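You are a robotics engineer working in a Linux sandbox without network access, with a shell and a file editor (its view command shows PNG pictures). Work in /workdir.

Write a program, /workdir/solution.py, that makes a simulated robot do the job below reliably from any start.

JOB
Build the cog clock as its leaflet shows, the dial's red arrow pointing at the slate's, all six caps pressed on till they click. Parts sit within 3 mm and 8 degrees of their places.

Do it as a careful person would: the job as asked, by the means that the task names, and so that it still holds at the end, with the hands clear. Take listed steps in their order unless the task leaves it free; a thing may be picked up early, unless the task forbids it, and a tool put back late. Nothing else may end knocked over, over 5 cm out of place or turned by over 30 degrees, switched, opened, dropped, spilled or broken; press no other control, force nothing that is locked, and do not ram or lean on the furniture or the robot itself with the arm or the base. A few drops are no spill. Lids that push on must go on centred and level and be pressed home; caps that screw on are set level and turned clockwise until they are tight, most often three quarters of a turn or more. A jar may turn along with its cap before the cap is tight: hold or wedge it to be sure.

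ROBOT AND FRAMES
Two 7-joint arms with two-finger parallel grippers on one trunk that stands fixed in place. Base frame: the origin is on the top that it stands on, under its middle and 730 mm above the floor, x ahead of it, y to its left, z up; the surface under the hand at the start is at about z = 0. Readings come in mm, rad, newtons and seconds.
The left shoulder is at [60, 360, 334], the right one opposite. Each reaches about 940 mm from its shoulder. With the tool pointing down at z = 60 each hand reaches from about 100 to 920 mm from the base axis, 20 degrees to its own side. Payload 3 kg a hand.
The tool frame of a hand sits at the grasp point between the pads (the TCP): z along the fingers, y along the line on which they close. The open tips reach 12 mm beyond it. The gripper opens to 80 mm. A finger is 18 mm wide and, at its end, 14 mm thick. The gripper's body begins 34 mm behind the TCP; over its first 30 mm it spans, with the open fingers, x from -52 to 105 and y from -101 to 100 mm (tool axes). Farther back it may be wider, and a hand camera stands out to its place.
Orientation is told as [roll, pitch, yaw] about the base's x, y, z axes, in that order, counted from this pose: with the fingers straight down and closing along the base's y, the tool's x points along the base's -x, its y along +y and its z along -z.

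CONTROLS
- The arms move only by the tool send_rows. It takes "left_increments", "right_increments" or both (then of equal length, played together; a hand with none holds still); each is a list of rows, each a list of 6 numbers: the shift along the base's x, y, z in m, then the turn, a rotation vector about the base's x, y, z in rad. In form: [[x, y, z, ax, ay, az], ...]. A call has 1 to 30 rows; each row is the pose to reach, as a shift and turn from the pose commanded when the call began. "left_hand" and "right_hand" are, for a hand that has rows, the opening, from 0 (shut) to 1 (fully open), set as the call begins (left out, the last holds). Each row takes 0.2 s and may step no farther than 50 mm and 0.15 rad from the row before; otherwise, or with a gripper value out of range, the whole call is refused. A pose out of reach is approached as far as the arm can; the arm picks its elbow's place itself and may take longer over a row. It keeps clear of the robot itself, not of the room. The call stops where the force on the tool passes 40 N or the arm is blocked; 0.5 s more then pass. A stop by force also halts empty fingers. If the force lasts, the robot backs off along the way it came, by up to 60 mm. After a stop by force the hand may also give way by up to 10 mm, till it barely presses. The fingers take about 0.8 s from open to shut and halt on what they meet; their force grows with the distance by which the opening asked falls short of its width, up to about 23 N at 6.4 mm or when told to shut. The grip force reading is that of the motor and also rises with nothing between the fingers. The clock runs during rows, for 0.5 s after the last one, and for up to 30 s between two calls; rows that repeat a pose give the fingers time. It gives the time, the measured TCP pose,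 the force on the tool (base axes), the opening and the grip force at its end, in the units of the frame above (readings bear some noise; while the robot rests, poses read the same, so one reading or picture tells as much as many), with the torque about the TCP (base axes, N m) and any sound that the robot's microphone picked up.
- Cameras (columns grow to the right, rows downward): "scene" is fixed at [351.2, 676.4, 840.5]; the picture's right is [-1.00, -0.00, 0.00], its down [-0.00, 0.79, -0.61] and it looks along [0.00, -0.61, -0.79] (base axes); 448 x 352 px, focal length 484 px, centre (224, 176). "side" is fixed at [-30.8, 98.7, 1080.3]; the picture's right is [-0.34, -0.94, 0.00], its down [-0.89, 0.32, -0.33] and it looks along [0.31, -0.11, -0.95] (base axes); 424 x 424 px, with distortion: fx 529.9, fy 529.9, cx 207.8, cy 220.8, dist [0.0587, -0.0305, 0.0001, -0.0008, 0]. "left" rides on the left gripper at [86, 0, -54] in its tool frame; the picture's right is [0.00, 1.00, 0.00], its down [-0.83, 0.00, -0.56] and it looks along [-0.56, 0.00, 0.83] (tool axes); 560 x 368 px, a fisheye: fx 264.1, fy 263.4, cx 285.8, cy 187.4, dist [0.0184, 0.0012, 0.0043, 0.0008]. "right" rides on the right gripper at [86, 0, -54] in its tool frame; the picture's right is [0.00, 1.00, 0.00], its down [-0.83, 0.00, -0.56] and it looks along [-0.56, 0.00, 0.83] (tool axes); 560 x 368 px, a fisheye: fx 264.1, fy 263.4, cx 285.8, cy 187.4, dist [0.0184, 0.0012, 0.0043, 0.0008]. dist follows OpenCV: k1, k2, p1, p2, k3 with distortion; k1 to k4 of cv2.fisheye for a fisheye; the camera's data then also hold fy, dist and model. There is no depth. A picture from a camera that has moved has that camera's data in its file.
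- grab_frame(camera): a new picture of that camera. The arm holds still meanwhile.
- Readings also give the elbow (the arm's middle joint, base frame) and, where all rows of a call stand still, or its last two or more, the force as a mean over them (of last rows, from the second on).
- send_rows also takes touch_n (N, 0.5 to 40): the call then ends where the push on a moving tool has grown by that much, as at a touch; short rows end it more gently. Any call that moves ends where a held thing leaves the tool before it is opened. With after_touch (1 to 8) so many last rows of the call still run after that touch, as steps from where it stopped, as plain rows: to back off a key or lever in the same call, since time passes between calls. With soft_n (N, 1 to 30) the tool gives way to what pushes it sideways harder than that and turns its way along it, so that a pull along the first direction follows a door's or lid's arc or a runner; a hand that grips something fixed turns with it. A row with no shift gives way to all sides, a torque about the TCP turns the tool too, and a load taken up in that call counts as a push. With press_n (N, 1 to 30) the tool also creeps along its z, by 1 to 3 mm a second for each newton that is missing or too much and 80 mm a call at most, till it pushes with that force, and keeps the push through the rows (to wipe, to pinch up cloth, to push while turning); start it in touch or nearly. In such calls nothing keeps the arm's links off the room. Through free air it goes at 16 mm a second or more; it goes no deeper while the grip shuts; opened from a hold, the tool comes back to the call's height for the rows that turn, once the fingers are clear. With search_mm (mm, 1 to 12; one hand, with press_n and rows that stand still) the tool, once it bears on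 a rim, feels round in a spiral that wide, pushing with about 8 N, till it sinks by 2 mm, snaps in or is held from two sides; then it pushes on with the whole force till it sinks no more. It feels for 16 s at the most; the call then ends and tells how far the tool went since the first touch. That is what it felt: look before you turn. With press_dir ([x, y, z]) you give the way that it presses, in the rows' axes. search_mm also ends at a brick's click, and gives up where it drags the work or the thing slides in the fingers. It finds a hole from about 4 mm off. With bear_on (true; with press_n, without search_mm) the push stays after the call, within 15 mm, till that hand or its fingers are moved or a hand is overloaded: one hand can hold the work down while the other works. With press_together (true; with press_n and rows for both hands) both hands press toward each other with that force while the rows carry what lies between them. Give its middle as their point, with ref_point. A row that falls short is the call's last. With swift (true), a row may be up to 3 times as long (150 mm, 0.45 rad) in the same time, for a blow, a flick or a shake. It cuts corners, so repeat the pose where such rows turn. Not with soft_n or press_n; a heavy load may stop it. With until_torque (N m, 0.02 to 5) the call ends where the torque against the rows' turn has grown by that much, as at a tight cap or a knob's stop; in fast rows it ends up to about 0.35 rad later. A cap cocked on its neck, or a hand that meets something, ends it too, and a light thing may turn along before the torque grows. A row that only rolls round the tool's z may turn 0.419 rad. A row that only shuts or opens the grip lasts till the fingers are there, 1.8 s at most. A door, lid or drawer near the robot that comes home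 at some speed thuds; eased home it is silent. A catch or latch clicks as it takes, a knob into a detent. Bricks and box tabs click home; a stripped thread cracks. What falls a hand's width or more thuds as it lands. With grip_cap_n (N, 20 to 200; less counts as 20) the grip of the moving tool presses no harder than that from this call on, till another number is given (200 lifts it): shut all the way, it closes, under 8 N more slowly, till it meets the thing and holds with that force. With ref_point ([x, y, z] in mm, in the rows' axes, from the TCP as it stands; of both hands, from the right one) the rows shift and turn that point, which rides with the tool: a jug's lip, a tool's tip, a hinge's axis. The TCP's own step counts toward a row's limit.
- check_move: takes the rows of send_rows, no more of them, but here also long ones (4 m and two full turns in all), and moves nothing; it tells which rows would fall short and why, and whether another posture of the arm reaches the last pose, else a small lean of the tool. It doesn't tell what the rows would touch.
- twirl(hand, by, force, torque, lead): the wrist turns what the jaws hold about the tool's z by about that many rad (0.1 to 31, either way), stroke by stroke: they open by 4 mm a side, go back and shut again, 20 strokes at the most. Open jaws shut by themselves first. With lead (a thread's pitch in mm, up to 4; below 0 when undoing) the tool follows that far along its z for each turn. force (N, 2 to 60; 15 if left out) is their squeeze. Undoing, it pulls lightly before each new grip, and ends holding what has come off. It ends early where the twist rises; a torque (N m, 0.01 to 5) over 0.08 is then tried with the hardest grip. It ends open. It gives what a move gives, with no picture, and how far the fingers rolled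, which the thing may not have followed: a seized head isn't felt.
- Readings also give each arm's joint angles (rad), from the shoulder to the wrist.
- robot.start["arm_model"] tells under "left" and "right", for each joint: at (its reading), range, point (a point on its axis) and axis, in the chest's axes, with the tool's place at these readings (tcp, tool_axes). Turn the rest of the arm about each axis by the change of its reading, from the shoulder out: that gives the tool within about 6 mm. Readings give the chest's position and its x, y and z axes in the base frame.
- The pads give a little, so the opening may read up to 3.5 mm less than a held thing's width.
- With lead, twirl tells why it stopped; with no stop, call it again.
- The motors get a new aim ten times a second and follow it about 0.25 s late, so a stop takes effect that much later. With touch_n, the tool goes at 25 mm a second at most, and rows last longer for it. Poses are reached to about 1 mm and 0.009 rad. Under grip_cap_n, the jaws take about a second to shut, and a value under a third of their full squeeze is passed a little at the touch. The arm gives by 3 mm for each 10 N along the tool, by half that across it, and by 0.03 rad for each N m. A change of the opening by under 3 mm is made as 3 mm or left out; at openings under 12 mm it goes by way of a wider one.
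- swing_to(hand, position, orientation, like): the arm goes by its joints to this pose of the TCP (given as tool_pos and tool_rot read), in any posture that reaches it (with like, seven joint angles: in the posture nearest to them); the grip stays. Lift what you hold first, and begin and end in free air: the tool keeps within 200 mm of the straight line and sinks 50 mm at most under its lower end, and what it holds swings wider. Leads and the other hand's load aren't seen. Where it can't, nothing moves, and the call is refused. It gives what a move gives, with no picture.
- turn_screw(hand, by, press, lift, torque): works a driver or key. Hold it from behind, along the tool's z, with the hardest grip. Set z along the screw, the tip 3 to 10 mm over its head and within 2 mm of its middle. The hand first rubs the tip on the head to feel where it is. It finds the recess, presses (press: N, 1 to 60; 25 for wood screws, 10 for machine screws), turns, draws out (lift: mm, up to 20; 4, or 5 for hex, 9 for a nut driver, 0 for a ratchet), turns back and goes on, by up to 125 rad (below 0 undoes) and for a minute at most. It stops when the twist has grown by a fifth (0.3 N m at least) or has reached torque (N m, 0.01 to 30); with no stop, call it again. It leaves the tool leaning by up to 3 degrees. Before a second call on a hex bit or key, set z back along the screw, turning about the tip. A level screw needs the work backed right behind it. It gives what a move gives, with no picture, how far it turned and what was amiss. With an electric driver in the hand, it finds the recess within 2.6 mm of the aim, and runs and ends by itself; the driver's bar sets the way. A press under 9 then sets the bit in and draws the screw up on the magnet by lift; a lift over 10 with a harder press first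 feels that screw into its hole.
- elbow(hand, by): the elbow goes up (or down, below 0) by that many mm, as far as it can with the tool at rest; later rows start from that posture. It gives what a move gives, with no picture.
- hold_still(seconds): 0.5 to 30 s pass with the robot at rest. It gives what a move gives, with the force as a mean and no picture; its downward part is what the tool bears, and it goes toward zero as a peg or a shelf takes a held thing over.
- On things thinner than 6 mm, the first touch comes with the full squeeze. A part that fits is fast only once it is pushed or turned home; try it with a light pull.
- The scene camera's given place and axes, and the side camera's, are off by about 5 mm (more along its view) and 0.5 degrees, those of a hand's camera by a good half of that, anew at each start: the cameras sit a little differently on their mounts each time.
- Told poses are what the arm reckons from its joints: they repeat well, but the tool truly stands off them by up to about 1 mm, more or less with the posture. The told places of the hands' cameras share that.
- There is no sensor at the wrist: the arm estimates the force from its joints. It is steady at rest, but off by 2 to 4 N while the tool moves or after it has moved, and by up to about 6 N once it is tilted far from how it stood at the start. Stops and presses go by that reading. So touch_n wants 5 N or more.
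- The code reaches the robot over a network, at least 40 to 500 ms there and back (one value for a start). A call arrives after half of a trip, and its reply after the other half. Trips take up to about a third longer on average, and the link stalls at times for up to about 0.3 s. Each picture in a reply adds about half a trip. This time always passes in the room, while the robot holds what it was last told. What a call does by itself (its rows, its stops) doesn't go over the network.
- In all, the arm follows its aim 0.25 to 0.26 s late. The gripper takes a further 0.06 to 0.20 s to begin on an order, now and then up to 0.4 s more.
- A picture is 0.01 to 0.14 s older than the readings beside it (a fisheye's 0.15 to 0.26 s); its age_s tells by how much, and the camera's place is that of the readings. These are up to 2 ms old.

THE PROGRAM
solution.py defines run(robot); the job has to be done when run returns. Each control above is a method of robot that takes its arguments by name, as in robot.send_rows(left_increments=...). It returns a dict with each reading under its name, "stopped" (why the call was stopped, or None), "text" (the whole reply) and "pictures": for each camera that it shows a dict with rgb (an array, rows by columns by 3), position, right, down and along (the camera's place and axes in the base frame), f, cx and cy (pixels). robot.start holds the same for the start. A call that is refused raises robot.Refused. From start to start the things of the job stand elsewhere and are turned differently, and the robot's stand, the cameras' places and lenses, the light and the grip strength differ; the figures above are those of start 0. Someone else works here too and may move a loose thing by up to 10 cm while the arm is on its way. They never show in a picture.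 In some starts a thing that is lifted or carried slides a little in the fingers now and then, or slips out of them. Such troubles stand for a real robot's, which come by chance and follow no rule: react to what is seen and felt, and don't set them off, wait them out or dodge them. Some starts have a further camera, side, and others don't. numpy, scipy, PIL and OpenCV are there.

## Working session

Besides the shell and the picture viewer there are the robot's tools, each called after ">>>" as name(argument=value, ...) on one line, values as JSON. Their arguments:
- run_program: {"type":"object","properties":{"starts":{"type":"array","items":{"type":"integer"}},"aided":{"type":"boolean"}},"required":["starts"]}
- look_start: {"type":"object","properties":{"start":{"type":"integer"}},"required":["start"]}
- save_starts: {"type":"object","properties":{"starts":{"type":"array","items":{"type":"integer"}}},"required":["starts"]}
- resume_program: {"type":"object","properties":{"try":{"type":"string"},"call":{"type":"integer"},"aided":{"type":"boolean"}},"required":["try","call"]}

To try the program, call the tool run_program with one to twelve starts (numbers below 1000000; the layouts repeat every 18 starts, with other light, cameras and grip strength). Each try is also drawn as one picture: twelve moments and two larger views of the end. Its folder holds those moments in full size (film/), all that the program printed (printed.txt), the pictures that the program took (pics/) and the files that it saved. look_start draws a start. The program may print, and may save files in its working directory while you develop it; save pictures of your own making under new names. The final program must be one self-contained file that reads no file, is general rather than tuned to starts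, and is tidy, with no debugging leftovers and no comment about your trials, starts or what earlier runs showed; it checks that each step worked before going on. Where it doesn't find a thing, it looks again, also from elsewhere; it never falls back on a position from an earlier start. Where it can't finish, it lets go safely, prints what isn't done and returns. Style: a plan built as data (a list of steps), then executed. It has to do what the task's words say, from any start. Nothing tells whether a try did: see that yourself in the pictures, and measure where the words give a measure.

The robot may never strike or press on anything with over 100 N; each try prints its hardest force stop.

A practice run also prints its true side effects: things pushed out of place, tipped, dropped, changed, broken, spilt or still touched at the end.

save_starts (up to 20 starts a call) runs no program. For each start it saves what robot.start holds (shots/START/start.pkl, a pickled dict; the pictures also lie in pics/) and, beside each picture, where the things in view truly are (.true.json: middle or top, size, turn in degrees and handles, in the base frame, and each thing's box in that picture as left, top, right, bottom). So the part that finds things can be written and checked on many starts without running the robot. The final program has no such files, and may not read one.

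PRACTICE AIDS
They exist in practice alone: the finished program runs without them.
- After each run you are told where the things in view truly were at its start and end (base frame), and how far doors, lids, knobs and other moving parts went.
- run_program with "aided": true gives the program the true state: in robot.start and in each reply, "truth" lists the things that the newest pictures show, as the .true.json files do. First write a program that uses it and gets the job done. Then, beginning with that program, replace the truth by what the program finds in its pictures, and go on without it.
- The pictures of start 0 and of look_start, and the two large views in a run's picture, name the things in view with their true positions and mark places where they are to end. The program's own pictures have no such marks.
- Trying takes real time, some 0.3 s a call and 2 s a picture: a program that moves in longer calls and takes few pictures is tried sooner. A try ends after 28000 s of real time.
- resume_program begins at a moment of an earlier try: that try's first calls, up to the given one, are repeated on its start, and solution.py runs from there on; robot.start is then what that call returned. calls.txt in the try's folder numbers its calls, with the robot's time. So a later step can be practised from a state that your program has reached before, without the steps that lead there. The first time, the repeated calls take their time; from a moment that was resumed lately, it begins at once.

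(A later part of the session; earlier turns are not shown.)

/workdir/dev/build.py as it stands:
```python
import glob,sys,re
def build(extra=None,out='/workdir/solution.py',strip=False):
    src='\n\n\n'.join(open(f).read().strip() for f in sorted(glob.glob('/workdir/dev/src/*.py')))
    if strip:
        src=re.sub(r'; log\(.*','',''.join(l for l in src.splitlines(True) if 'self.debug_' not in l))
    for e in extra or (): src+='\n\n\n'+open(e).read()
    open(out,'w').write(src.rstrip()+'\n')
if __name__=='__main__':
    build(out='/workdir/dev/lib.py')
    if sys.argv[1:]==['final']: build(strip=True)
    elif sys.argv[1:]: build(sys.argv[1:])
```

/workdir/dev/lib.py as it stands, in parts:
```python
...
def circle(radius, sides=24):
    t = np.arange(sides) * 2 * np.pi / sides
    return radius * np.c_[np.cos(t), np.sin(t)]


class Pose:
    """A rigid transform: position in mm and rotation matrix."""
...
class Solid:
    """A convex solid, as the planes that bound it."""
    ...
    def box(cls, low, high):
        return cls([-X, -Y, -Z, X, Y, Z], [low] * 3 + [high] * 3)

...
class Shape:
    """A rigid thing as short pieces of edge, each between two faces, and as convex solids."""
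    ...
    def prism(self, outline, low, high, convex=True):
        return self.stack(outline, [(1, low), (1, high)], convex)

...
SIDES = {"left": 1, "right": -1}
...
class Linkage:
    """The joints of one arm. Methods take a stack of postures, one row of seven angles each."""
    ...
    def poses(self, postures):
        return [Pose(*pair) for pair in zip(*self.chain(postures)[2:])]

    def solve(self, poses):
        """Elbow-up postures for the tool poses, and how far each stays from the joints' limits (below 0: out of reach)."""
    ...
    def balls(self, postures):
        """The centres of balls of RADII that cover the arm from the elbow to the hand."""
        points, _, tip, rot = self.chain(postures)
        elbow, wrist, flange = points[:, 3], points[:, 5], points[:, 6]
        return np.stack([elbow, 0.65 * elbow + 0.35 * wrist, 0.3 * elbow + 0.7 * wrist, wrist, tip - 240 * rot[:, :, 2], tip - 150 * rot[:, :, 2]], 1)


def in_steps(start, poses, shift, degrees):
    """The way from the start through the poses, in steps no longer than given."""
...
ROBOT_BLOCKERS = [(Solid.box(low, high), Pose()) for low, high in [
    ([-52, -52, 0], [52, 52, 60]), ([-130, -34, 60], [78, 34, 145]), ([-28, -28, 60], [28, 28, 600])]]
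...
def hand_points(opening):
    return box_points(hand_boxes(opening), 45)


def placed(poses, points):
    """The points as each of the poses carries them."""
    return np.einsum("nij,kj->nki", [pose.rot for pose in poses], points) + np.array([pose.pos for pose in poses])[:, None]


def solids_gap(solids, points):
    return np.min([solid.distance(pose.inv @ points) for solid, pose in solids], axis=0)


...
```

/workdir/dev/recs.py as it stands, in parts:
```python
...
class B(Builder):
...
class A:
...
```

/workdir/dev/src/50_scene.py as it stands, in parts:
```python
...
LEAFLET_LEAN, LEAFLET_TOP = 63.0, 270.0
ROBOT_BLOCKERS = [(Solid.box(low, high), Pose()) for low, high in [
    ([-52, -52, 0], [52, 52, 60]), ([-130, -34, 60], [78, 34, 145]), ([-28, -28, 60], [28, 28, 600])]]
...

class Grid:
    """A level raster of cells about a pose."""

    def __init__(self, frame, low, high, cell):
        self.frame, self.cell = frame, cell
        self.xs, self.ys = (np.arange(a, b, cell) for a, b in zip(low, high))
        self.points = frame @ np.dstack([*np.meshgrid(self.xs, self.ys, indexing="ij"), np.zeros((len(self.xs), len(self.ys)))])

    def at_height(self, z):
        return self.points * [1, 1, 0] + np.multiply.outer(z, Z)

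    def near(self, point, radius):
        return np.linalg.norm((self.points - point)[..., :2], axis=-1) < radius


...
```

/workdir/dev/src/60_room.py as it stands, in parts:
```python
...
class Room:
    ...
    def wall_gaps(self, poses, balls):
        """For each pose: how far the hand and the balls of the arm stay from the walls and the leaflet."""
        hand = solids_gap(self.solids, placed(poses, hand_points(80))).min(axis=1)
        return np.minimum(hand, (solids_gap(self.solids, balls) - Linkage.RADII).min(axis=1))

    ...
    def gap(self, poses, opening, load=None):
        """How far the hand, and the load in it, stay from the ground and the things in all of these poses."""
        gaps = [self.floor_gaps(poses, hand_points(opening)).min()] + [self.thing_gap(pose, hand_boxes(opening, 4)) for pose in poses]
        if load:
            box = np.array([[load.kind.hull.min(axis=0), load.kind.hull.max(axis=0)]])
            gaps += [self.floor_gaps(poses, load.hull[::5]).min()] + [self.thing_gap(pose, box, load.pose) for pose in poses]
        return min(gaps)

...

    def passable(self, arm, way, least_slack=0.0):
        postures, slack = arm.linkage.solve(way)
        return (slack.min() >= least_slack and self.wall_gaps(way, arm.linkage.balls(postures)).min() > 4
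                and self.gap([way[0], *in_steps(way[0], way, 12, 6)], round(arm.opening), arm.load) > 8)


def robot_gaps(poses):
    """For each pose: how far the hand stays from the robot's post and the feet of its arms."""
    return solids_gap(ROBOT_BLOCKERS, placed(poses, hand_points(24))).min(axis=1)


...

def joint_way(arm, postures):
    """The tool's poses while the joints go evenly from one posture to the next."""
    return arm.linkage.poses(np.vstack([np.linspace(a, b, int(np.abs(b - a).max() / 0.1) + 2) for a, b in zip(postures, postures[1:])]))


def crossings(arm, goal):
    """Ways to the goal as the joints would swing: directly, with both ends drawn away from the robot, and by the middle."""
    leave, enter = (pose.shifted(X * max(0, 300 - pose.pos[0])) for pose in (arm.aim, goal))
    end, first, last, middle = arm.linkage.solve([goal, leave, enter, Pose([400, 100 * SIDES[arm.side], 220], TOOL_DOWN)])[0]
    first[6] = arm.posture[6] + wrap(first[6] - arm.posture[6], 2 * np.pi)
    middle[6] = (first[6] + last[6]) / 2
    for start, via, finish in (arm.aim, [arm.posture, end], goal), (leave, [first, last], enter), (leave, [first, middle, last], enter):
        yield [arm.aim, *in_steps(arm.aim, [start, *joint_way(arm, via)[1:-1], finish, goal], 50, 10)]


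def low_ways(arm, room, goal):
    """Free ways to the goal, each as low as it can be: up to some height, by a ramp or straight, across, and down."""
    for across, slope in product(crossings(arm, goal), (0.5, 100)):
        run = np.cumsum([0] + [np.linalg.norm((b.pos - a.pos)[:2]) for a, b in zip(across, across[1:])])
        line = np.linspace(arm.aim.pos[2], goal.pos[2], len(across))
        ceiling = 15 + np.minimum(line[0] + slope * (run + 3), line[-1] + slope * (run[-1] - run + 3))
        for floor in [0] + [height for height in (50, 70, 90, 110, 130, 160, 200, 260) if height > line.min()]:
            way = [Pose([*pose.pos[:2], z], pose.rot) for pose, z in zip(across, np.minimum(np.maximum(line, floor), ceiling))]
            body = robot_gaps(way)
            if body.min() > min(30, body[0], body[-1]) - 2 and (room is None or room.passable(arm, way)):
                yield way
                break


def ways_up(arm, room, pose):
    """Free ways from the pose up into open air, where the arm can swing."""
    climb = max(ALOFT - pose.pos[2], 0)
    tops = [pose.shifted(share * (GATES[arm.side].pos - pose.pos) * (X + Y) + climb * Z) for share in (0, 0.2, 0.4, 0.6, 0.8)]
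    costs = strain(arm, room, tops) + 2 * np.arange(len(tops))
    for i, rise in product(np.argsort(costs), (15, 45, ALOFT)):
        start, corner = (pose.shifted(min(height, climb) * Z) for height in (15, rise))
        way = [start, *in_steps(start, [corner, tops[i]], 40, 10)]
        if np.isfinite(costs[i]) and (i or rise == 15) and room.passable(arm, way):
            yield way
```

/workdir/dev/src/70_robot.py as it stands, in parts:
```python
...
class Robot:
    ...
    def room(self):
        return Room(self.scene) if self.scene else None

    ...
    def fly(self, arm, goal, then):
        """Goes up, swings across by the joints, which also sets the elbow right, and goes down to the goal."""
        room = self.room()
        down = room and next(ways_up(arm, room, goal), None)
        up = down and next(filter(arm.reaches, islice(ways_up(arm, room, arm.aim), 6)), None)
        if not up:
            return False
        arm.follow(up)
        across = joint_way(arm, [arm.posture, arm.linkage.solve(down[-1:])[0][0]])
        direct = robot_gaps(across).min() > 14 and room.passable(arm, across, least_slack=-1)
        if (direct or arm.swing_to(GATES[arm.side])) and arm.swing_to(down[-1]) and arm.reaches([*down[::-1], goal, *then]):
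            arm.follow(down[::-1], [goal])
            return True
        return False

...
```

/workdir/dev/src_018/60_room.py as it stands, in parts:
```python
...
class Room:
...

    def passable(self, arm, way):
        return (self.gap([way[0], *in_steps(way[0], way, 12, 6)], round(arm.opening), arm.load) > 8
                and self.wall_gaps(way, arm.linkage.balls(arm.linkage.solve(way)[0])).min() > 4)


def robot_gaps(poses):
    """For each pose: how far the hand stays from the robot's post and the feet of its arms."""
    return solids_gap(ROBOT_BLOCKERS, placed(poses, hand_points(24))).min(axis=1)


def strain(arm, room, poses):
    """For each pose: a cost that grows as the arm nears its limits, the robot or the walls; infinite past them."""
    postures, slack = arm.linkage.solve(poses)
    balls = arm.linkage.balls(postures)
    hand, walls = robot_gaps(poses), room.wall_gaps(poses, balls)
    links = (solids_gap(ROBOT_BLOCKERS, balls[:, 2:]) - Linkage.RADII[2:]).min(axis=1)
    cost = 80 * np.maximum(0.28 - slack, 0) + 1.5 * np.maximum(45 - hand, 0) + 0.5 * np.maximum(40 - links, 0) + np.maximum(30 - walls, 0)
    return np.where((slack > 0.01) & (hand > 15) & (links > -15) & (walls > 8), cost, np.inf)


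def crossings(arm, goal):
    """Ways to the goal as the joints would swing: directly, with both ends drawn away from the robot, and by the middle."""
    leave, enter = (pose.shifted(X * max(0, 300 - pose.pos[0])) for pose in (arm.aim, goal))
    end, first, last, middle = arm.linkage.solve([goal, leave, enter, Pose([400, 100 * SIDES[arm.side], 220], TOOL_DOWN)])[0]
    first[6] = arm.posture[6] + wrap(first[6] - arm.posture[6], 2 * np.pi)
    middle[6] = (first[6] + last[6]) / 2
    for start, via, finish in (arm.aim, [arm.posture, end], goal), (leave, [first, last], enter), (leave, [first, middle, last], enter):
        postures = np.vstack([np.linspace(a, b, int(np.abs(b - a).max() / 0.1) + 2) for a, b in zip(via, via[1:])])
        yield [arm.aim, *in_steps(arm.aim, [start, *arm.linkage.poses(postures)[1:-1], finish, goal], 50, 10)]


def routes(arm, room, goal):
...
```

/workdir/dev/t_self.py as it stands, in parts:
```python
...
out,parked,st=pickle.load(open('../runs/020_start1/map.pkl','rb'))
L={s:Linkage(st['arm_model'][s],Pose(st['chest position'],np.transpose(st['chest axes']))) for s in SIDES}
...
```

```bash
cd /workdir/dev && cat > t_self2.py <<'E'
from t_self import *
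from scipy.optimize import differential_evolution
def feats(side,poses):
    q,sl=L[side].solve(poses); b=L[side].balls(q); H=placed(poses,hand_points(24)); o='left' if side=='right' else 'right'
    own,oth=(ROBOT_BLOCKERS[3:6],ROBOT_BLOCKERS[6:9])[::1 if side=='left' else -1]
    sh=L[o].points[0]; R=Linkage.RADII
    ob=L[o].balls(parked[o][None])[0]; el=ob[0]
    upper=np.array([sh+(el-sh)*t for t in (0.35,0.7)])
    dist=lambda A,B: np.linalg.norm(A[:,:,None]-B[None,None],axis=-1)
    F=[solids_gap(ROBOT_BLOCKERS[:2],H).min(1),solids_gap(ROBOT_BLOCKERS[2:3],H).min(1),solids_gap(own[:1]+oth[:1],H).min(1),solids_gap(own[1:]+oth[1:],H).min(1),
       (solids_gap(ROBOT_BLOCKERS[:3],b[:,1:4])-R[1:4]).min(1),(solids_gap(ROBOT_BLOCKERS[:3],b[:,4:])-R[4:]).min(1),(solids_gap(oth[:1],b[:,2:])-R[2:]).min(1),(solids_gap(own[:1],b[:,3:])-R[3:]).min(1),
       dist(H,sh[None]).min((1,2)),(dist(b,sh[None])[...,0]-R).min(1),(dist(b,ob)-R[None,:,None]-R[None,None]).min((1,2)),(dist(H,ob)-R).min((1,2))]
    return np.array(F).T
names='hand-postfoot hand-post hand-cyl hand-plate fore-post wrist-post balls-othercyl balls-owncyl hand-shoulder balls-shoulder balls-otherarm hand-otherarm'.split()
if __name__=='__main__':
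    F=np.vstack([feats(sd,[s[1] for s in S if s[0]==sd]) for sd in SIDES]); lab=np.array([s[2] for sd in SIDES for s in S if s[0]==sd]); ok=lab=='ok'
    for n,f in zip(names,F.T): print(n,'ok pct0,1,3,10',np.percentile(f[ok],[0,1,3,10]).round(),'body',np.percentile(f[lab=='body'],[3,25,50]).round(),'other',np.percentile(f[lab=='other'],[3,25,50]).round())
    def loss(t):
        g=(F-t).min(1); return np.log1p(np.exp(np.clip(-np.where(ok,g,-g)/3,-30,8))).sum()
    lo=np.percentile(F[ok],0,axis=0)-20; hi=np.percentile(F[ok],15,axis=0)+5
    r=differential_evolution(loss,list(zip(lo,hi)),seed=0,maxiter=150,tol=1e-4); t=r.x; print(dict(zip(names,t.round())),r.fun)
    g=(F-t).min(1); w=(F-t).argmin(1)
    print('bad g pct',np.percentile(g[~ok],[50,75,90,95,100]).round(),'ok g pct',np.percentile(g[ok],[0,1,5,10]).round()); print(collections.Counter(names[i] for i in w[~ok]))
E
python t_self2.py
```

```text
hand-postfoot ok pct0,1,3,10 [-10.  -9.  -6.   3.] body [ 22.  66. 101.] other [34. 64. 81.]
hand-post ok pct0,1,3,10 [-11.   2.   8.  26.] body [ 35.  90. 128.] other [54. 79. 97.]
hand-cyl ok pct0,1,3,10 [-3. 11. 20. 28.] body [12. 20. 24.] other [11. 29. 37.]
hand-plate ok pct0,1,3,10 [13. 23. 29. 42.] body [18. 35. 46.] other [35. 57. 71.]
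fore-post ok pct0,1,3,10 [-60. -41. -27.  -8.] body [-21.  21.  45.] other [ 1. 13. 25.]
wrist-post ok pct0,1,3,10 [-44. -18.  -6.  19.] body [ 19.  90. 123.] other [ 77. 107. 128.]
balls-othercyl ok pct0,1,3,10 [-29.  -3.  18.  48.] body [-15.  55.  77.] other [ 6. 21. 31.]
balls-owncyl ok pct0,1,3,10 [40. 49. 62. 83.] body [ 55. 292. 348.] other [309. 337. 368.]
hand-shoulder ok pct0,1,3,10 [ 97. 107. 126. 153.] body [134. 163. 185.] other [ 98. 109. 125.]
balls-shoulder ok pct0,1,3,10 [ 74.  97. 110. 134.] body [100. 138. 163.] other [ 81.  94. 109.]
balls-otherarm ok pct0,1,3,10 [ 81. 144. 166. 216.] body [171. 256. 280.] other [132. 159. 188.]
hand-otherarm ok pct0,1,3,10 [132. 201. 220. 267.] body [239. 312. 339.] other [190. 220. 244.]
{'hand-postfoot': np.float64(-18.0), 'hand-post': np.float64(-14.0), 'hand-cyl': np.float64(25.0), 'hand-plate': np.float64(0.0), 'fore-post': np.float64(-54.0), 'wrist-post': np.float64(-63.0), 'balls-othercyl': np.float64(-13.0), 'balls-owncyl': np.float64(21.0), 'hand-shoulder': np.float64(109.0), 'balls-shoulder': np.float64(101.0), 'balls-otherarm': np.float64(81.0), 'hand-otherarm': np.float64(120.0)} 396.94480105665855
bad g pct [-1.  4.  8. 10. 26.] ok g pct [-27. -15.  -4.   2.]
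Counter({'hand-cyl': 138, 'balls-shoulder': 18, 'hand-shoulder': 9, 'balls-othercyl': 4, 'fore-post': 3, 'balls-otherarm': 1, 'hand-postfoot': 1, 'hand-post': 1})
```

```bash
cd /workdir && python - <<'E'
def sub(p,a,b):
    s=open(p).read(); assert s.count(a)==1,(p,a,s.count(a)); open(p,'w').write(s.replace(a,b))
p='dev/src/50_scene.py'
s=open(p).read()
i=s.index('ROBOT_BLOCKERS = '); j=s.index('class Grid')
s=s[:i]+'''POST = [(Solid.box(low, high), Pose()) for low, high in [
    ([-52, -52, 0], [52, 52, 60]), ([-130, -34, 60], [78, 34, 145]), ([-28, -28, 60], [28, 28, 600])]]
PEDESTALS = [(Shape().prism(outline, 0, top).solids[0], Pose([60, y, 0])) for y in (360, -360) for outline, top in [
    (circle(70, 12), 420), ([(-160, -62), (5, -94), (25, -60), (25, 60), (5, 94), (-160, 62)], 22),
    ([(-150, -58), (0, -70), (0, 70), (-150, 58)], 120)]]
ROBOT_BLOCKERS = POST + PEDESTALS


'''+s[j:]
open(p,'w').write(s)
p='dev/src/60_room.py'
s=open(p).read()
i=s.index('    def passable('); j=s.index('def joint_way')
s=s[:i]+'''    def passable(self, arm, way):
        """Whether the hand, its load and the arm keep clear of the room on this way."""
        return (self.wall_gaps(way, arm.linkage.balls(arm.linkage.solve(way)[0])).min() > 4
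                and self.gap([way[0], *in_steps(way[0], way, 12, 6)], round(arm.opening), arm.load) > 8)


def body_gaps(arm, poses, postures):
    """For each pose: how much room the hand and the arm have to spare from the post, the pedestals and the other shoulder."""
    hand, balls, shoulder = placed(poses, hand_points(24)), arm.linkage.balls(postures), arm.linkage.points[0] * [1, -1, 1]
    gaps = [solids_gap(POST, hand) - 12, solids_gap(PEDESTALS, hand) - 25, np.linalg.norm(hand - shoulder, axis=2) - 112,
            solids_gap(POST, balls) - Linkage.RADII + 5, solids_gap(PEDESTALS, balls[:, 2:]) - Linkage.RADII[2:] + 10,
            np.linalg.norm(balls - shoulder, axis=2) - Linkage.RADII - 104]
    return np.hstack(gaps).min(axis=1)


def within_reach(arm, way, postures=None):
    """Whether the joints can follow the way, and it comes no nearer to the robot's body than it has to."""
    postures, slack = arm.linkage.solve(way) if postures is None else (postures, np.ones(1))
    gaps = body_gaps(arm, way, postures)
    return slack.min() >= 0 and gaps.min() > min(5, gaps[0], gaps[-1]) - 2


def strain(arm, room, poses):
    """For each pose: a cost that grows as the arm nears its limits, the robot or the walls; infinite past them."""
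    postures, slack = arm.linkage.solve(poses)
    body, walls = body_gaps(arm, poses, postures), room.wall_gaps(poses, arm.linkage.balls(postures))
    cost = 80 * np.maximum(0.28 - slack, 0) + np.maximum(20 - body, 0) + 6 * np.maximum(4 - body, 0) + np.maximum(30 - walls, 0)
    return np.where((slack > 0.01) & (body > -8) & (walls > 8), cost, np.inf)


'''+s[j:]
s=s.replace('''def joint_way(arm, postures):
    """The tool's poses while the joints go evenly from one posture to the next."""
    return arm.linkage.poses(np.vstack([np.linspace(a, b, int(np.abs(b - a).max() / 0.1) + 2) for a, b in zip(postures, postures[1:])]))
''','''def between(*postures):
    """The postures passed while the joints go evenly from one to the next."""
    return np.vstack([np.linspace(a, b, int(np.abs(b - a).max() / 0.1) + 2) for a, b in zip(postures, postures[1:])])
''').replace('*joint_way(arm, via)[1:-1]','*arm.linkage.poses(between(*via))[1:-1]')
s=s.replace('''            body = robot_gaps(way)
            if body.min() > min(30, body[0], body[-1]) - 2 and (room is None or room.passable(arm, way)):
''','''            if within_reach(arm, way) and (room is None or room.passable(arm, way)):
''').replace('(i or rise == 15) and room.passable','(i or rise == 15) and within_reach(arm, way) and room.passable')
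open(p,'w').write(s)
sub('dev/src/70_robot.py','''        across = joint_way(arm, [arm.posture, arm.linkage.solve(down[-1:])[0][0]])
        direct = robot_gaps(across).min() > 14 and room.passable(arm, across, least_slack=-1)
''','''        postures = between(arm.posture, arm.linkage.solve(down[-1:])[0][0])
        across = arm.linkage.poses(postures)
        direct = within_reach(arm, across, postures) and room.passable(arm, across)
''')
E
python dev/build.py; cat dev/t_spots.py | head -30
```

```text
import sys,os; os.environ['OMP_NUM_THREADS']=os.environ['OPENBLAS_NUM_THREADS']='1'; sys.path.insert(0,'/workdir/dev')
from lib import *; import lib,data,draw,pickle,time
cv2.setNumThreads(1)
np.set_printoptions(precision=0,suppress=True,linewidth=200,legacy='1.25')
def one(s):
    t0=time.time(); V=data.balanced(s); sc=Scene(V); ok=sc.find_slate(V); T=data.truth(s); out=[]; caps=[]; worst=0
    grid=Grid(sc.board,sc.table_low,sc.table_high,2.0); spots=sc.spots(V,grid); t1=time.time()
    for kinds,c,q in [(p.kinds,p.middle,p.weight) for p in spots]:
        t=min(T,key=lambda t: np.linalg.norm(c[:2]-t['centre'][:2])); e=np.linalg.norm(c[:2]-t['centre'][:2])
        names=[k.name for k in kinds]
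        if e>16:
            if names==['cap']: caps.append(c)
            else: out.append(f'  EXTRA {names} {c} {q}')
        else:
            t['hit']=1; worst=max(worst,e*('hand' not in t['name']))
            if not any(n in t['name'] for n in names): out.append(f"  KIND {names} {c} {q} is {t['name']}")
    miss=[(t['name'],t['centre']) for t in T if 'hit' not in t and 'slate' not in t['name']]
    pickle.dump((sc,spots,caps),open(f'/tmp/scene{s}.pkl','wb'))
    return f"{s} n={len(spots)} worst {worst:.0f} other caps={[c[:2] for c in caps]} miss={miss} t={t1-t0:.1f}\n".replace('array','')+''.join(o+'\n' for o in out)
if __name__=='__main__':
    from multiprocessing import Pool
    for text in Pool(2).imap(one,[int(a) for a in sys.argv[1:]] or range(18)): print(text,end='')
```

```bash
cd /workdir && ls dev dev/src && wc -l dev/src/*.py && cat dev/build.py && cat dev/src/10_geometry.py dev/src/20_shapes.py
```

```text
dev:
ba_slate.py
build.py
data.py
dbg.py
draw.py
gather.py
geo.py
hard.pkl
lib.py
mot.py
mot0.py
pics.py
recs.py
scan1.py
scan2.py
scanview.py
selfmap.py
sheet.py
src
src_018
survey_old.py
t_align.py
t_bias.py
t_rec.py
t_self.py
t_self2.py
t_shape.py
t_show.py
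t_slide.py
t_spots.py
t_stand.py
t_survey.py
touch1.py
truth_tab.py

dev/src:
10_geometry.py
20_shapes.py
25_catalogue.py
30_vision.py
40_linkage.py
50_scene.py
55_recognition.py
60_room.py
65_grasps.py
70_robot.py
75_handler.py
80_builder.py
90_plan.py
  126 dev/src/10_geometry.py
   78 dev/src/20_shapes.py
  136 dev/src/25_catalogue.py
  290 dev/src/30_vision.py
  172 dev/src/40_linkage.py
  240 dev/src/50_scene.py
   65 dev/src/55_recognition.py
  161 dev/src/60_room.py
   64 dev/src/65_grasps.py
  113 dev/src/70_robot.py
  112 dev/src/75_handler.py
  234 dev/src/80_builder.py
   38 dev/src/90_plan.py
 1829 total
import glob,sys,re
def build(extra=None,out='/workdir/solution.py',strip=False):
    src='\n\n\n'.join(open(f).read().strip() for f in sorted(glob.glob('/workdir/dev/src/*.py')))
    if strip:
        src=re.sub(r'; log\(.*','',''.join(l for l in src.splitlines(True) if 'self.debug_' not in l))
    for e in extra or (): src+='\n\n\n'+open(e).read()
    open(out,'w').write(src.rstrip()+'\n')
if __name__=='__main__':
    build(out='/workdir/dev/lib.py')
    if sys.argv[1:]==['final']: build(strip=True)
    elif sys.argv[1:]: build(sys.argv[1:])
from dataclasses import dataclass, replace
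from functools import cache, cached_property, partial
from itertools import compress, islice, product

import cv2
import numpy as np
from scipy.spatial.transform import Rotation
from scipy.stats import siegelslopes


class Stuck(Exception):
    """The job can't be finished."""


class Trouble(Exception):
    """A step did not go as planned, and may be tried again."""


class Slip(Trouble):
    """A part left the fingers unbidden."""

    def __init__(self, part):
        super().__init__(f"the {part.kind.name} slipped out of the fingers")
        self.part = part


# ---------------------------------------------------------------- geometry

X, Y, Z = np.eye(3)
TOOL_DOWN = np.diag([-1.0, 1.0, -1.0])


def unit(v):
    return v / (np.linalg.norm(v, axis=-1, keepdims=True) + 1e-12)


def turn(axis, degrees):
    return Rotation.from_rotvec(np.radians(degrees) * unit(np.asarray(axis, float))).as_matrix()


def rotvec(rot):
    return Rotation.from_matrix(rot).as_rotvec()


def angle(u, v):
    return np.degrees(np.arccos(np.clip(unit(u) @ unit(v), -1, 1)))


def wrap(degrees, period=360):
    return (degrees + period / 2) % period - period / 2


def bearing(v):
    return np.degrees(np.arctan2(v[1], v[0]))


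def swing(u, v):
    """The least rotation that takes direction u to direction v."""
    normal = np.cross(u, v)
    return turn(normal if np.linalg.norm(normal) > 1e-9 else X, angle(u, v))


def tool_rot(yaw, pitch=0.0):
    """The tool pointing down, pitched so that its camera rises, and turned about the vertical."""
    return turn(Z, yaw) @ turn(Y, pitch) @ TOOL_DOWN


def circle(radius, sides=24):
    t = np.arange(sides) * 2 * np.pi / sides
    return radius * np.c_[np.cos(t), np.sin(t)]


class Pose:
    """A rigid transform: position in mm and rotation matrix."""

    def __init__(self, pos=(0, 0, 0), rot=np.eye(3)):
        self.pos, self.rot = np.array(pos, float), np.array(rot, float)

    def __matmul__(self, other):
        if isinstance(other, Pose):
            return Pose(self @ other.pos, self.rot @ other.rot)
        return np.asarray(other, float) @ self.rot.T + self.pos

    @property
    def inv(self):
        return Pose(-self.rot.T @ self.pos, self.rot.T)

    @property
    def axis(self):
        return self.rot[:, 2]

    @property
    def tilt(self):
        return angle(self.axis, Z)

    @property
    def yaw(self):
        return bearing((swing(self.axis, Z) @ self.rot)[:, 0])

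    def shifted(self, by):
        return Pose(self.pos + by, self.rot)

    def turned(self, rot, about=None):
        about = self.pos if about is None else about
        return Pose(about + rot @ (self.pos - about), rot @ self.rot)

    def level(self):
        return self.turned(swing(self.axis, Z))

    def toward(self, other, share):
        rot = Rotation.from_rotvec(share * rotvec(other.rot @ self.rot.T)).as_matrix()
        return Pose(self.pos + share * (other.pos - self.pos), rot @ self.rot)

    def gap(self, other):
        """Distance in mm and angle in degrees to another pose."""
        return np.linalg.norm(other.pos - self.pos), np.degrees(np.linalg.norm(rotvec(other.rot @ self.rot.T)))

    def near(self, other, distance, degrees):
        return bool(np.all(np.less(self.gap(other), (distance, degrees))))


def looking(point, rot, at):
    """The pose, turned so, that has the point at the given place in its own frame."""
    return Pose(point - rot @ at, rot)


# ---------------------------------------------------------------- shapes


class Solid:
    """A convex solid, as the planes that bound it."""

    def __init__(self, normals, points):
        self.normals = np.array(normals, float)
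        self.offsets = np.einsum("ij,ij->i", self.normals, np.array(points, float))

    @classmethod
    def box(cls, low, high):
        return cls([-X, -Y, -Z, X, Y, Z], [low] * 3 + [high] * 3)

    def distance(self, points):
        return (points @ self.normals.T - self.offsets).max(axis=-1)

    def hides(self, points, eye, shrink=0.15):
        """Which of the points the solid hides from the eye."""
        start = points @ self.normals.T - self.offsets + shrink
        rate = self.normals @ eye - self.offsets + shrink - start
        crossing = -start / np.where(np.abs(rate) < 1e-9, 1e-9, rate)
        enter = np.where(rate < 0, crossing, 0).max(axis=1)
        leave = np.where(rate < 0, 1, crossing).min(axis=1)
        return np.maximum(enter, 0) < np.minimum(leave, 1)


class Shape:
    """A rigid thing as short pieces of edge, each between two faces, and as convex solids."""

    SMOOTH, CREASE, PAINT, LIGHT_LINE, DARK_LINE = range(5)

    def __init__(self, spacing=2.0):
        self.spacing = spacing
        self.solids = []
        self.points, self.along, self.face_a, self.face_b = (np.zeros((0, 3)) for _ in range(4))
        self.style = np.zeros(0, int)

    def edge(self, start, end, face_a, face_b, style):
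        """For paint, face_a is the surface's normal and face_b points to the darker side."""
        start, end = np.array(start, float), np.array(end, float)
        n = max(1, round(np.linalg.norm(end - start) / self.spacing))
        step = (end - start) / n
        self.points = np.vstack([self.points, start + np.outer(np.arange(n) + 0.5, step)])
        self.along = np.vstack([self.along, np.tile(step, (n, 1))])
        self.face_a = np.vstack([self.face_a, np.tile(face_a, (n, 1))])
        self.face_b = np.vstack([self.face_b, np.tile(face_b, (n, 1))])
        self.style = np.r_[self.style, [style] * n]

    def stack(self, outline, layers, convex=True):
        """A body swept from an anticlockwise outline through layers of (scale, height)."""
        rings = np.array([np.c_[np.array(outline) * scale, [z] * len(outline)] for scale, z in layers])
        ahead = np.roll(rings, -1, axis=1)
        sides = unit(np.cross(ahead[:-1] - rings[:-1], rings[1:] - rings[:-1]))
        faces = np.concatenate([[[-Z] * len(outline)], sides, [[Z] * len(outline)]])

        def add(start, end, face_a, face_b):
            self.edge(start, end, face_a, face_b, self.CREASE if angle(face_a, face_b) > 50 else self.SMOOTH)

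        for k, i in product(range(len(rings)), range(len(outline))):
            add(rings[k, i], ahead[k, i], faces[k, i], faces[k + 1, i])
            if k < len(sides):
                add(rings[k, i], rings[k + 1, i], sides[k, i - 1], sides[k, i])
        if convex:
            self.solids.append(Solid([-Z, Z, *sides.reshape(-1, 3)], [rings[0, 0], rings[-1, 0], *rings[:-1].reshape(-1, 3)]))
        return self

    def prism(self, outline, low, high, convex=True):
        return self.stack(outline, [(1, low), (1, high)], convex)

    def paint(self, outline, z, normal=Z, style=PAINT):
        """A drawn line on a flat face, or the border of a patch or hole that is dark on the outline's left."""
        ring = np.c_[outline, [z] * len(outline)]
        for start, end in zip(ring, np.roll(ring, -1, axis=0)):
            self.edge(start, end, normal, unit(np.cross(Z, end - start)), style)
        return self
```

```bash
cd /workdir && cat dev/src/25_catalogue.py dev/src/40_linkage.py
```

```text
# ---------------------------------------------------------------- the kit

BOARD_TOP, SLATE_TOP = 12.0, 24.0
SLATE_HALF = np.array([118.0, 85.0])
BORE, DISC, BLADE = 2.8, 3.0, 1.5


@dataclass(frozen=True)
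class Colour:
    """The tints that a material shows, measured from the board's: a line from dull to full, and a margin."""
    dull: tuple
    full: tuple
    margin: float
    dark: bool = False

    def likeness(self, tint):
        span = np.subtract(self.full, self.dull)
        share = np.clip((tint - self.dull) @ span / (span @ span), 0, 1)
        miss = np.linalg.norm(tint - self.dull - share[..., None] * span, axis=-1)
        return 1 / (1 + (miss / self.margin) ** 4)


BRASS = Colour((0.0, -0.3), (0.25, -1.2), 0.13)
COPPER = Colour((0.25, -0.18), (0.8, -0.55), 0.14)
TEAL = Colour((-0.6, 0.03), (-1.6, 0.1), 0.15)
RED = Colour((0.35, 0.03), (1.3, 0.0), 0.14)
TAN = Colour((0.02, -0.17), (0.2, -0.45), 0.11)
STEEL = Colour((-0.14, 0.04), (-0.22, 0.08), 0.09)
PEARL = Colour((-0.1, -0.03), (-0.2, -0.02), 0.08)
CREAM = Colour((-0.13, -0.06), (-0.17, -0.1), 0.09)
BLACK = Colour((-0.12, 0.03), (-0.24, 0.06), 0.11, dark=True)


@dataclass(frozen=True, eq=False)
class Kind:
    """A sort of part. Its frame lies in the middle of its foot, with z along the bore."""
    name: str
    family: str
    colour: Colour
    shape: Shape
    hull: np.ndarray
    height: float
    hub: float
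    period: float

    @property
    def core(self):
        return Z * self.height / 2

    @cached_property
    def reach(self):
        return np.linalg.norm(self.hull[:, :2], axis=1).max()

    @property
    def brim(self):
        """The points of the hull that stand out from the hub."""
        return self.hull[np.linalg.norm(self.hull[:, :2], axis=1) > self.hub + 0.5]


def drum(radius, low, high, spacing=3.0):
    """Points on the side of a cylinder."""
    ring = circle(radius, max(16, round(2 * np.pi * radius / spacing)))
    return np.vstack([np.c_[ring, [z] * len(ring)] for z in np.linspace(low, high, round((high - low) / spacing) + 1)])


def disc(radius):
    return np.vstack([drum(r, 0, DISC) for r in np.arange(radius, 9, -4)])


def hub(radius, height):
    return Shape().prism(circle(radius), 0, height).paint(circle(BORE, 12), height).paint(circle(BORE, 12), 0, -Z)


def wheel(name, colour, diameter, spokes):
    shape, rim, pitch = hub(8, 12), diameter / 2 - 7.5, 2 * np.pi / spokes
    for k in range(spokes):
        arc = np.linspace((k + 1) * pitch - np.arcsin(2 / rim), k * pitch + np.arcsin(2 / rim), round(rim * pitch / 4))
        t, r = np.r_[(k + 0.5) * pitch, arc], np.r_[2 / np.sin(pitch / 2), [rim] * len(arc)]
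        shape.prism(np.c_[r * np.cos(t), r * np.sin(t)], 0, DISC, convex=False)
    return Kind(name, "wheel", colour, shape, np.vstack([drum(8, 0, 12), disc(diameter / 2)]), 12, 8, 360 / spokes)


def dial():
    shape = hub(8, 12).prism(circle(44, 48), 0, DISC).paint(circle(40, 48), DISC, style=Shape.DARK_LINE)
    shape.paint([(-5.8, 13.2), (5.8, 13.2), (0, 24.5)], DISC)
    return Kind("dial", "dial", CREAM, shape, np.vstack([drum(8, 0, 12), disc(44)]), 12, 8, 360)


def spacer(name, colour, height):
    return Kind(name, "spacer", colour, hub(7.9, height), drum(8, 0, height), height, 8, 0)


def cap():
    shape = Shape().stack(circle(8.05), [(1, 0), (1, 7.5), (0.93, 9.2), (0.72, 10.7), (0.41, 11.6), (0.05, 12)])
    return Kind("cap", "cap", PEARL, shape.paint(circle(BORE, 12), 0, -Z), drum(8, 0, 12), 12, 8, 0)


def clock_hand(name, length, width):
    blade = np.array([(-1.6, 5), (1.6, 5), (width / 2, 0.67 * length), (0, length), (-width / 2, 0.67 * length)])
    shape = hub(7.5, 9).prism(blade, 0, BLADE)
    rim = np.vstack([np.linspace(a, b, 9) for a, b in zip(blade[1:], np.roll(blade, -1, axis=0)[1:])])
    hull = np.vstack([drum(7.5, 0, 9), *(np.c_[rim, [z] * len(rim)] for z in (0, BLADE))])
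    return Kind(name, "hand", BLACK, shape, hull, 9, 7.5, 360)


KINDS = {kind.name: kind for kind in [
    wheel("big steel wheel", STEEL, 69, 5), wheel("big brass wheel", BRASS, 75, 6), wheel("teal wheel", TEAL, 53, 4),
    wheel("copper wheel", COPPER, 55, 5), wheel("small brass wheel", BRASS, 45, 3), dial(), cap(),
    spacer("tall spacer", TAN, 30), spacer("middle spacer", RED, 20), spacer("short spacer", BLACK, 10),
    clock_hand("hour hand", 29.3, 9.3), clock_hand("minute hand", 41, 6.9)]}
DISCS = [kind for kind in KINDS.values() if kind.family in ("wheel", "dial")]
SMALL = [kind for kind in KINDS.values() if kind not in DISCS]

# The slate's pins: x, y and height in the slate's frame, whose y points along the red arrow.
PINS = {"centre": (0, 0, 68), "lower right": (62, -34, 20), "upper left": (-64, 30, 20),
        "right": (78, 17, 30), "left": (-76, -24, 30), "upper right": (50, 52, 40)}


def rounded(half, radius):
    corner = circle(radius, 16)
    return np.vstack([corner[np.arange(4 * k, 4 * k + 5) % 16] + (np.array(half) - radius) * sign
                      for k, sign in enumerate([(1, 1), (-1, 1), (-1, -1), (1, -1)])])


def slate_shape():
    shape = Shape(3.0).paint(rounded((111.1, 78.15), 9), 0, style=Shape.LIGHT_LINE).paint([(-8.5, 62.3), (0, 77.5), (8.5, 62.3)], 0)
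    for x, y, height in PINS.values():
        for u in circle(2.5, 16):
            faces = [turn(Z, half) @ [*unit(u), 0] for half in (-11.25, 11.25)]
            shape.edge([x + u[0], y + u[1], 3], [x + u[0], y + u[1], height - 5], *faces, Shape.SMOOTH)
    return shape


SLATE = slate_shape()


# ---------------------------------------------------------------- the arms

SIDES = {"left": 1, "right": -1}
CLICK = "snap"


class Linkage:
    """The joints of one arm. Methods take a stack of postures, one row of seven angles each."""

    REST = np.array([0, 0.2, 0, 2.3, 0, 0.65, 0])
    RADII = np.array([75, 65, 60, 80, 62, 50])

    def __init__(self, model, chest):
        self.zero, self.limits = np.array(model["at"]), np.array(model["range"])
        self.points, self.axes = chest @ model["point"], unit(np.array(model["axis"])) @ chest.rot.T
        self.tool = chest @ Pose(model["tcp"], Rotation.from_matrix(np.array(model["tool_axes"]).T).as_matrix())

    def chain(self, postures):
        """The joints' points and axes, and the tool's position and rotation."""
        rot, shift = np.tile(np.eye(3), (len(postures), 1, 1)), np.zeros((len(postures), 3))
        points, axes = [], []
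        for point, axis, change in zip(self.points, self.axes, (postures - self.zero).T):
            points.append(rot @ point + shift)
            axes.append(rot @ axis)
            rot = rot @ Rotation.from_rotvec(np.outer(change, axis)).as_matrix()
            shift = points[-1] - rot @ point
        return np.stack(points, 1), np.stack(axes, 1), rot @ self.tool.pos + shift, rot @ self.tool.rot

    def poses(self, postures):
        return [Pose(*pair) for pair in zip(*self.chain(postures)[2:])]

    def solve(self, poses):
        """Elbow-up postures for the tool poses, and how far each stays from the joints' limits (below 0: out of reach)."""
        pos, rot = np.array([p.pos for p in poses]), np.array([p.rot for p in poses])
        wrist = pos - 207 * rot[:, :, 2] - self.points[0]
        postures = np.tile(self.REST, (len(poses), 1))
        postures[:, 0] = np.sign(self.axes[0, 2]) * np.arctan2(wrist[:, 1], wrist[:, 0])
        _, axes, _, now = self.chain(postures)
        twist = (Rotation.from_matrix(rot @ now.transpose(0, 2, 1)).as_rotvec() * axes[:, 6]).sum(1)
        middle = self.limits[6].mean()
        postures[:, 6] = middle + wrap(twist - middle, 2 * np.pi)
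        for round_ in range(25):
            points, axes, tip, now = self.chain(postures)
            error = np.c_[(pos - tip) / 300, Rotation.from_matrix(rot @ now.transpose(0, 2, 1)).as_rotvec()]
            slope = np.concatenate([np.cross(axes, tip[:, None] - points) / 300, axes], 2)
            inverse = slope @ np.linalg.inv(slope.transpose(0, 2, 1) @ slope + 2e-3 * np.eye(6))
            bias = -0.3 * postures * [0, 0, round_ < 18, 0, 0, 0, 0]
            step = bias + np.einsum("nij,nj->ni", inverse, error - np.einsum("nij,ni->nj", slope, bias))
            postures = np.clip(postures + np.clip(step, -0.4, 0.4), *self.limits.T)
        slack = np.minimum(postures - self.limits[:, 0], self.limits[:, 1] - postures).min(axis=1)
        return postures, np.where(np.linalg.norm(error, axis=1) < 0.005, slack, -1)

    def balls(self, postures):
        """The centres of balls of RADII that cover the arm from the elbow to the hand."""
        points, _, tip, rot = self.chain(postures)
        elbow, wrist, flange = points[:, 3], points[:, 5], points[:, 6]
        return np.stack([elbow, 0.65 * elbow + 0.35 * wrist, 0.3 * elbow + 0.7 * wrist, wrist, tip - 240 * rot[:, :, 2], tip - 150 * rot[:, :, 2]], 1)


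def in_steps(start, poses, shift, degrees):
    """The way from the start through the poses, in steps no longer than given."""
    steps = []
    for before, pose in zip([start, *poses], poses):
        count = int(max(np.divide(before.gap(pose), (shift, degrees))) + 0.999)
        steps += [before.toward(pose, (i + 1) / count) for i in range(count)]
    return steps


class Arm:
    """One arm with its hand and camera. The aim is the pose last commanded, and the load is in the tool's frame."""

    def __init__(self, robot, side):
        self.robot, self.side, start = robot, side, robot.start
        self.linkage = Linkage(start["arm_model"][side], Pose(start["chest position"], np.transpose(start["chest axes"])))
        self.load, self.mount, self.board_tint, self.sounds = None, None, np.zeros(2, np.float32), ""
        self.note(start)

    def note(self, reply):
        lean = Rotation.from_euler("xyz", reply[self.side + "_tool_rot"]).as_matrix()
        self.aim = self.pose = Pose(reply[self.side + "_tool_pos"], lean @ TOOL_DOWN)
        self.posture, self.opening = np.array(reply[self.side + "_joint angles"]), reply[self.side + "_gripper_width"]
        self.sounds += reply.get("text", "").partition("heard")[2].partition("\n")[0]
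        if self.load and self.opening < self.load.kind.hub:
            part, self.load = self.load.carried(self.pose), None
            raise Slip(part)

    def rows(self, poses):
        rows, before = [], np.zeros(3)
        for pose in poses:
            spin = rotvec(pose.rot @ self.aim.rot.T)
            before = min(spin, spin - 2 * np.pi * unit(spin), key=lambda choice: np.linalg.norm(choice - before))
            rows.append(np.r_[(pose.pos - self.aim.pos) / 1000, before].tolist())
        return {self.side + "_increments": rows}

    def reaches(self, poses):
        """The robot's own word on whether the arm can pass through the poses."""
        picks = np.unique(np.linspace(0, len(poses) - 1, 30).round().astype(int))
        try:
            return "fall short" not in self.robot.check_move(**self.rows([poses[i] for i in picks]))["text"]
        except self.robot.Refused:
            return False

    def send(self, poses, **options):
        """Sends one call of rows. Tells whether the hand got to the last pose."""
        try:
            reply = self.robot.send_rows(**self.rows(poses), **options)
        except self.robot.Refused as refusal:
            raise Trouble(f"a move of the {self.side} arm was refused: {refusal}") from None
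        self.note(reply)
        if not reply["stopped"] and self.pose.near(poses[-1], 2.5, 1.5):
            self.aim = poses[-1].toward(self.pose, 0.5)
        return not reply["stopped"] and self.pose.near(poses[-1], 6, 3)

    def move(self, poses, stride=40.0, **options):
        """Moves through the poses. Tells whether the way was free."""
        for _ in range(20):
            steps = in_steps(self.aim, poses, stride, 7.5) + poses[-1:]
            if not self.send(steps[:30], **options):
                return False
            if not (poses := steps[30:]):
                return True
        return False

    def follow(self, *ways):
        for way in ways:
            if not all(self.aim.near(pose, 1, 0.5) for pose in way) and not self.move(way):
                raise Trouble(f"the {self.side} arm was stopped on its way")

    def settle(self, pose):
        """Goes to the pose, and makes up for what the joints fall short by."""
        self.move([pose], stride=10)
        for _ in range(2):
            if np.linalg.norm((self.pose.pos - pose.pos)[:2]) > 0.25:
                self.aim = self.pose
                self.send([pose] * 2)

    def sink(self, height, force, stride):
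        """Lowers the hand to the height, or till it meets the force. Returns how far above that height it ends."""
        self.move([Pose([*self.aim.pos[:2], height], self.aim.rot)], stride, touch_n=force)
        return self.pose.pos[2] - height

    def lift(self, height):
        self.move([Pose([*self.aim.pos[:2], height], self.aim.rot)], stride=12)

    def swing_to(self, pose):
        """Goes by the joints, through free air, to the pose with the elbow up. Tells whether the robot would."""
        lean = Rotation.from_matrix(pose.rot @ TOOL_DOWN).as_euler("xyz")
        like = self.linkage.solve([pose])[0][0]
        try:
            reply = self.robot.swing_to(hand=self.side, position=pose.pos.tolist(), orientation=lean.tolist(), like=like.tolist())
        except self.robot.Refused:
            return False
        self.note(reply)
        if reply["stopped"]:
            raise Trouble(f"the {self.side} arm was stopped on its way")
        return True

    def grip(self, opening):
        self.send([self.aim] * 3, **{self.side + "_hand": opening / 80})

    def let_go(self, opening):
        self.load = None
        self.grip(opening)

    def look(self):
        picture = self.robot.grab_frame(camera=self.side)["pictures"][self.side]
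        self.mount = self.mount or find_mount(picture, self.opening)
        view = View(picture, self.opening, self.mount)
        view.tint -= self.board_tint
        return view
```

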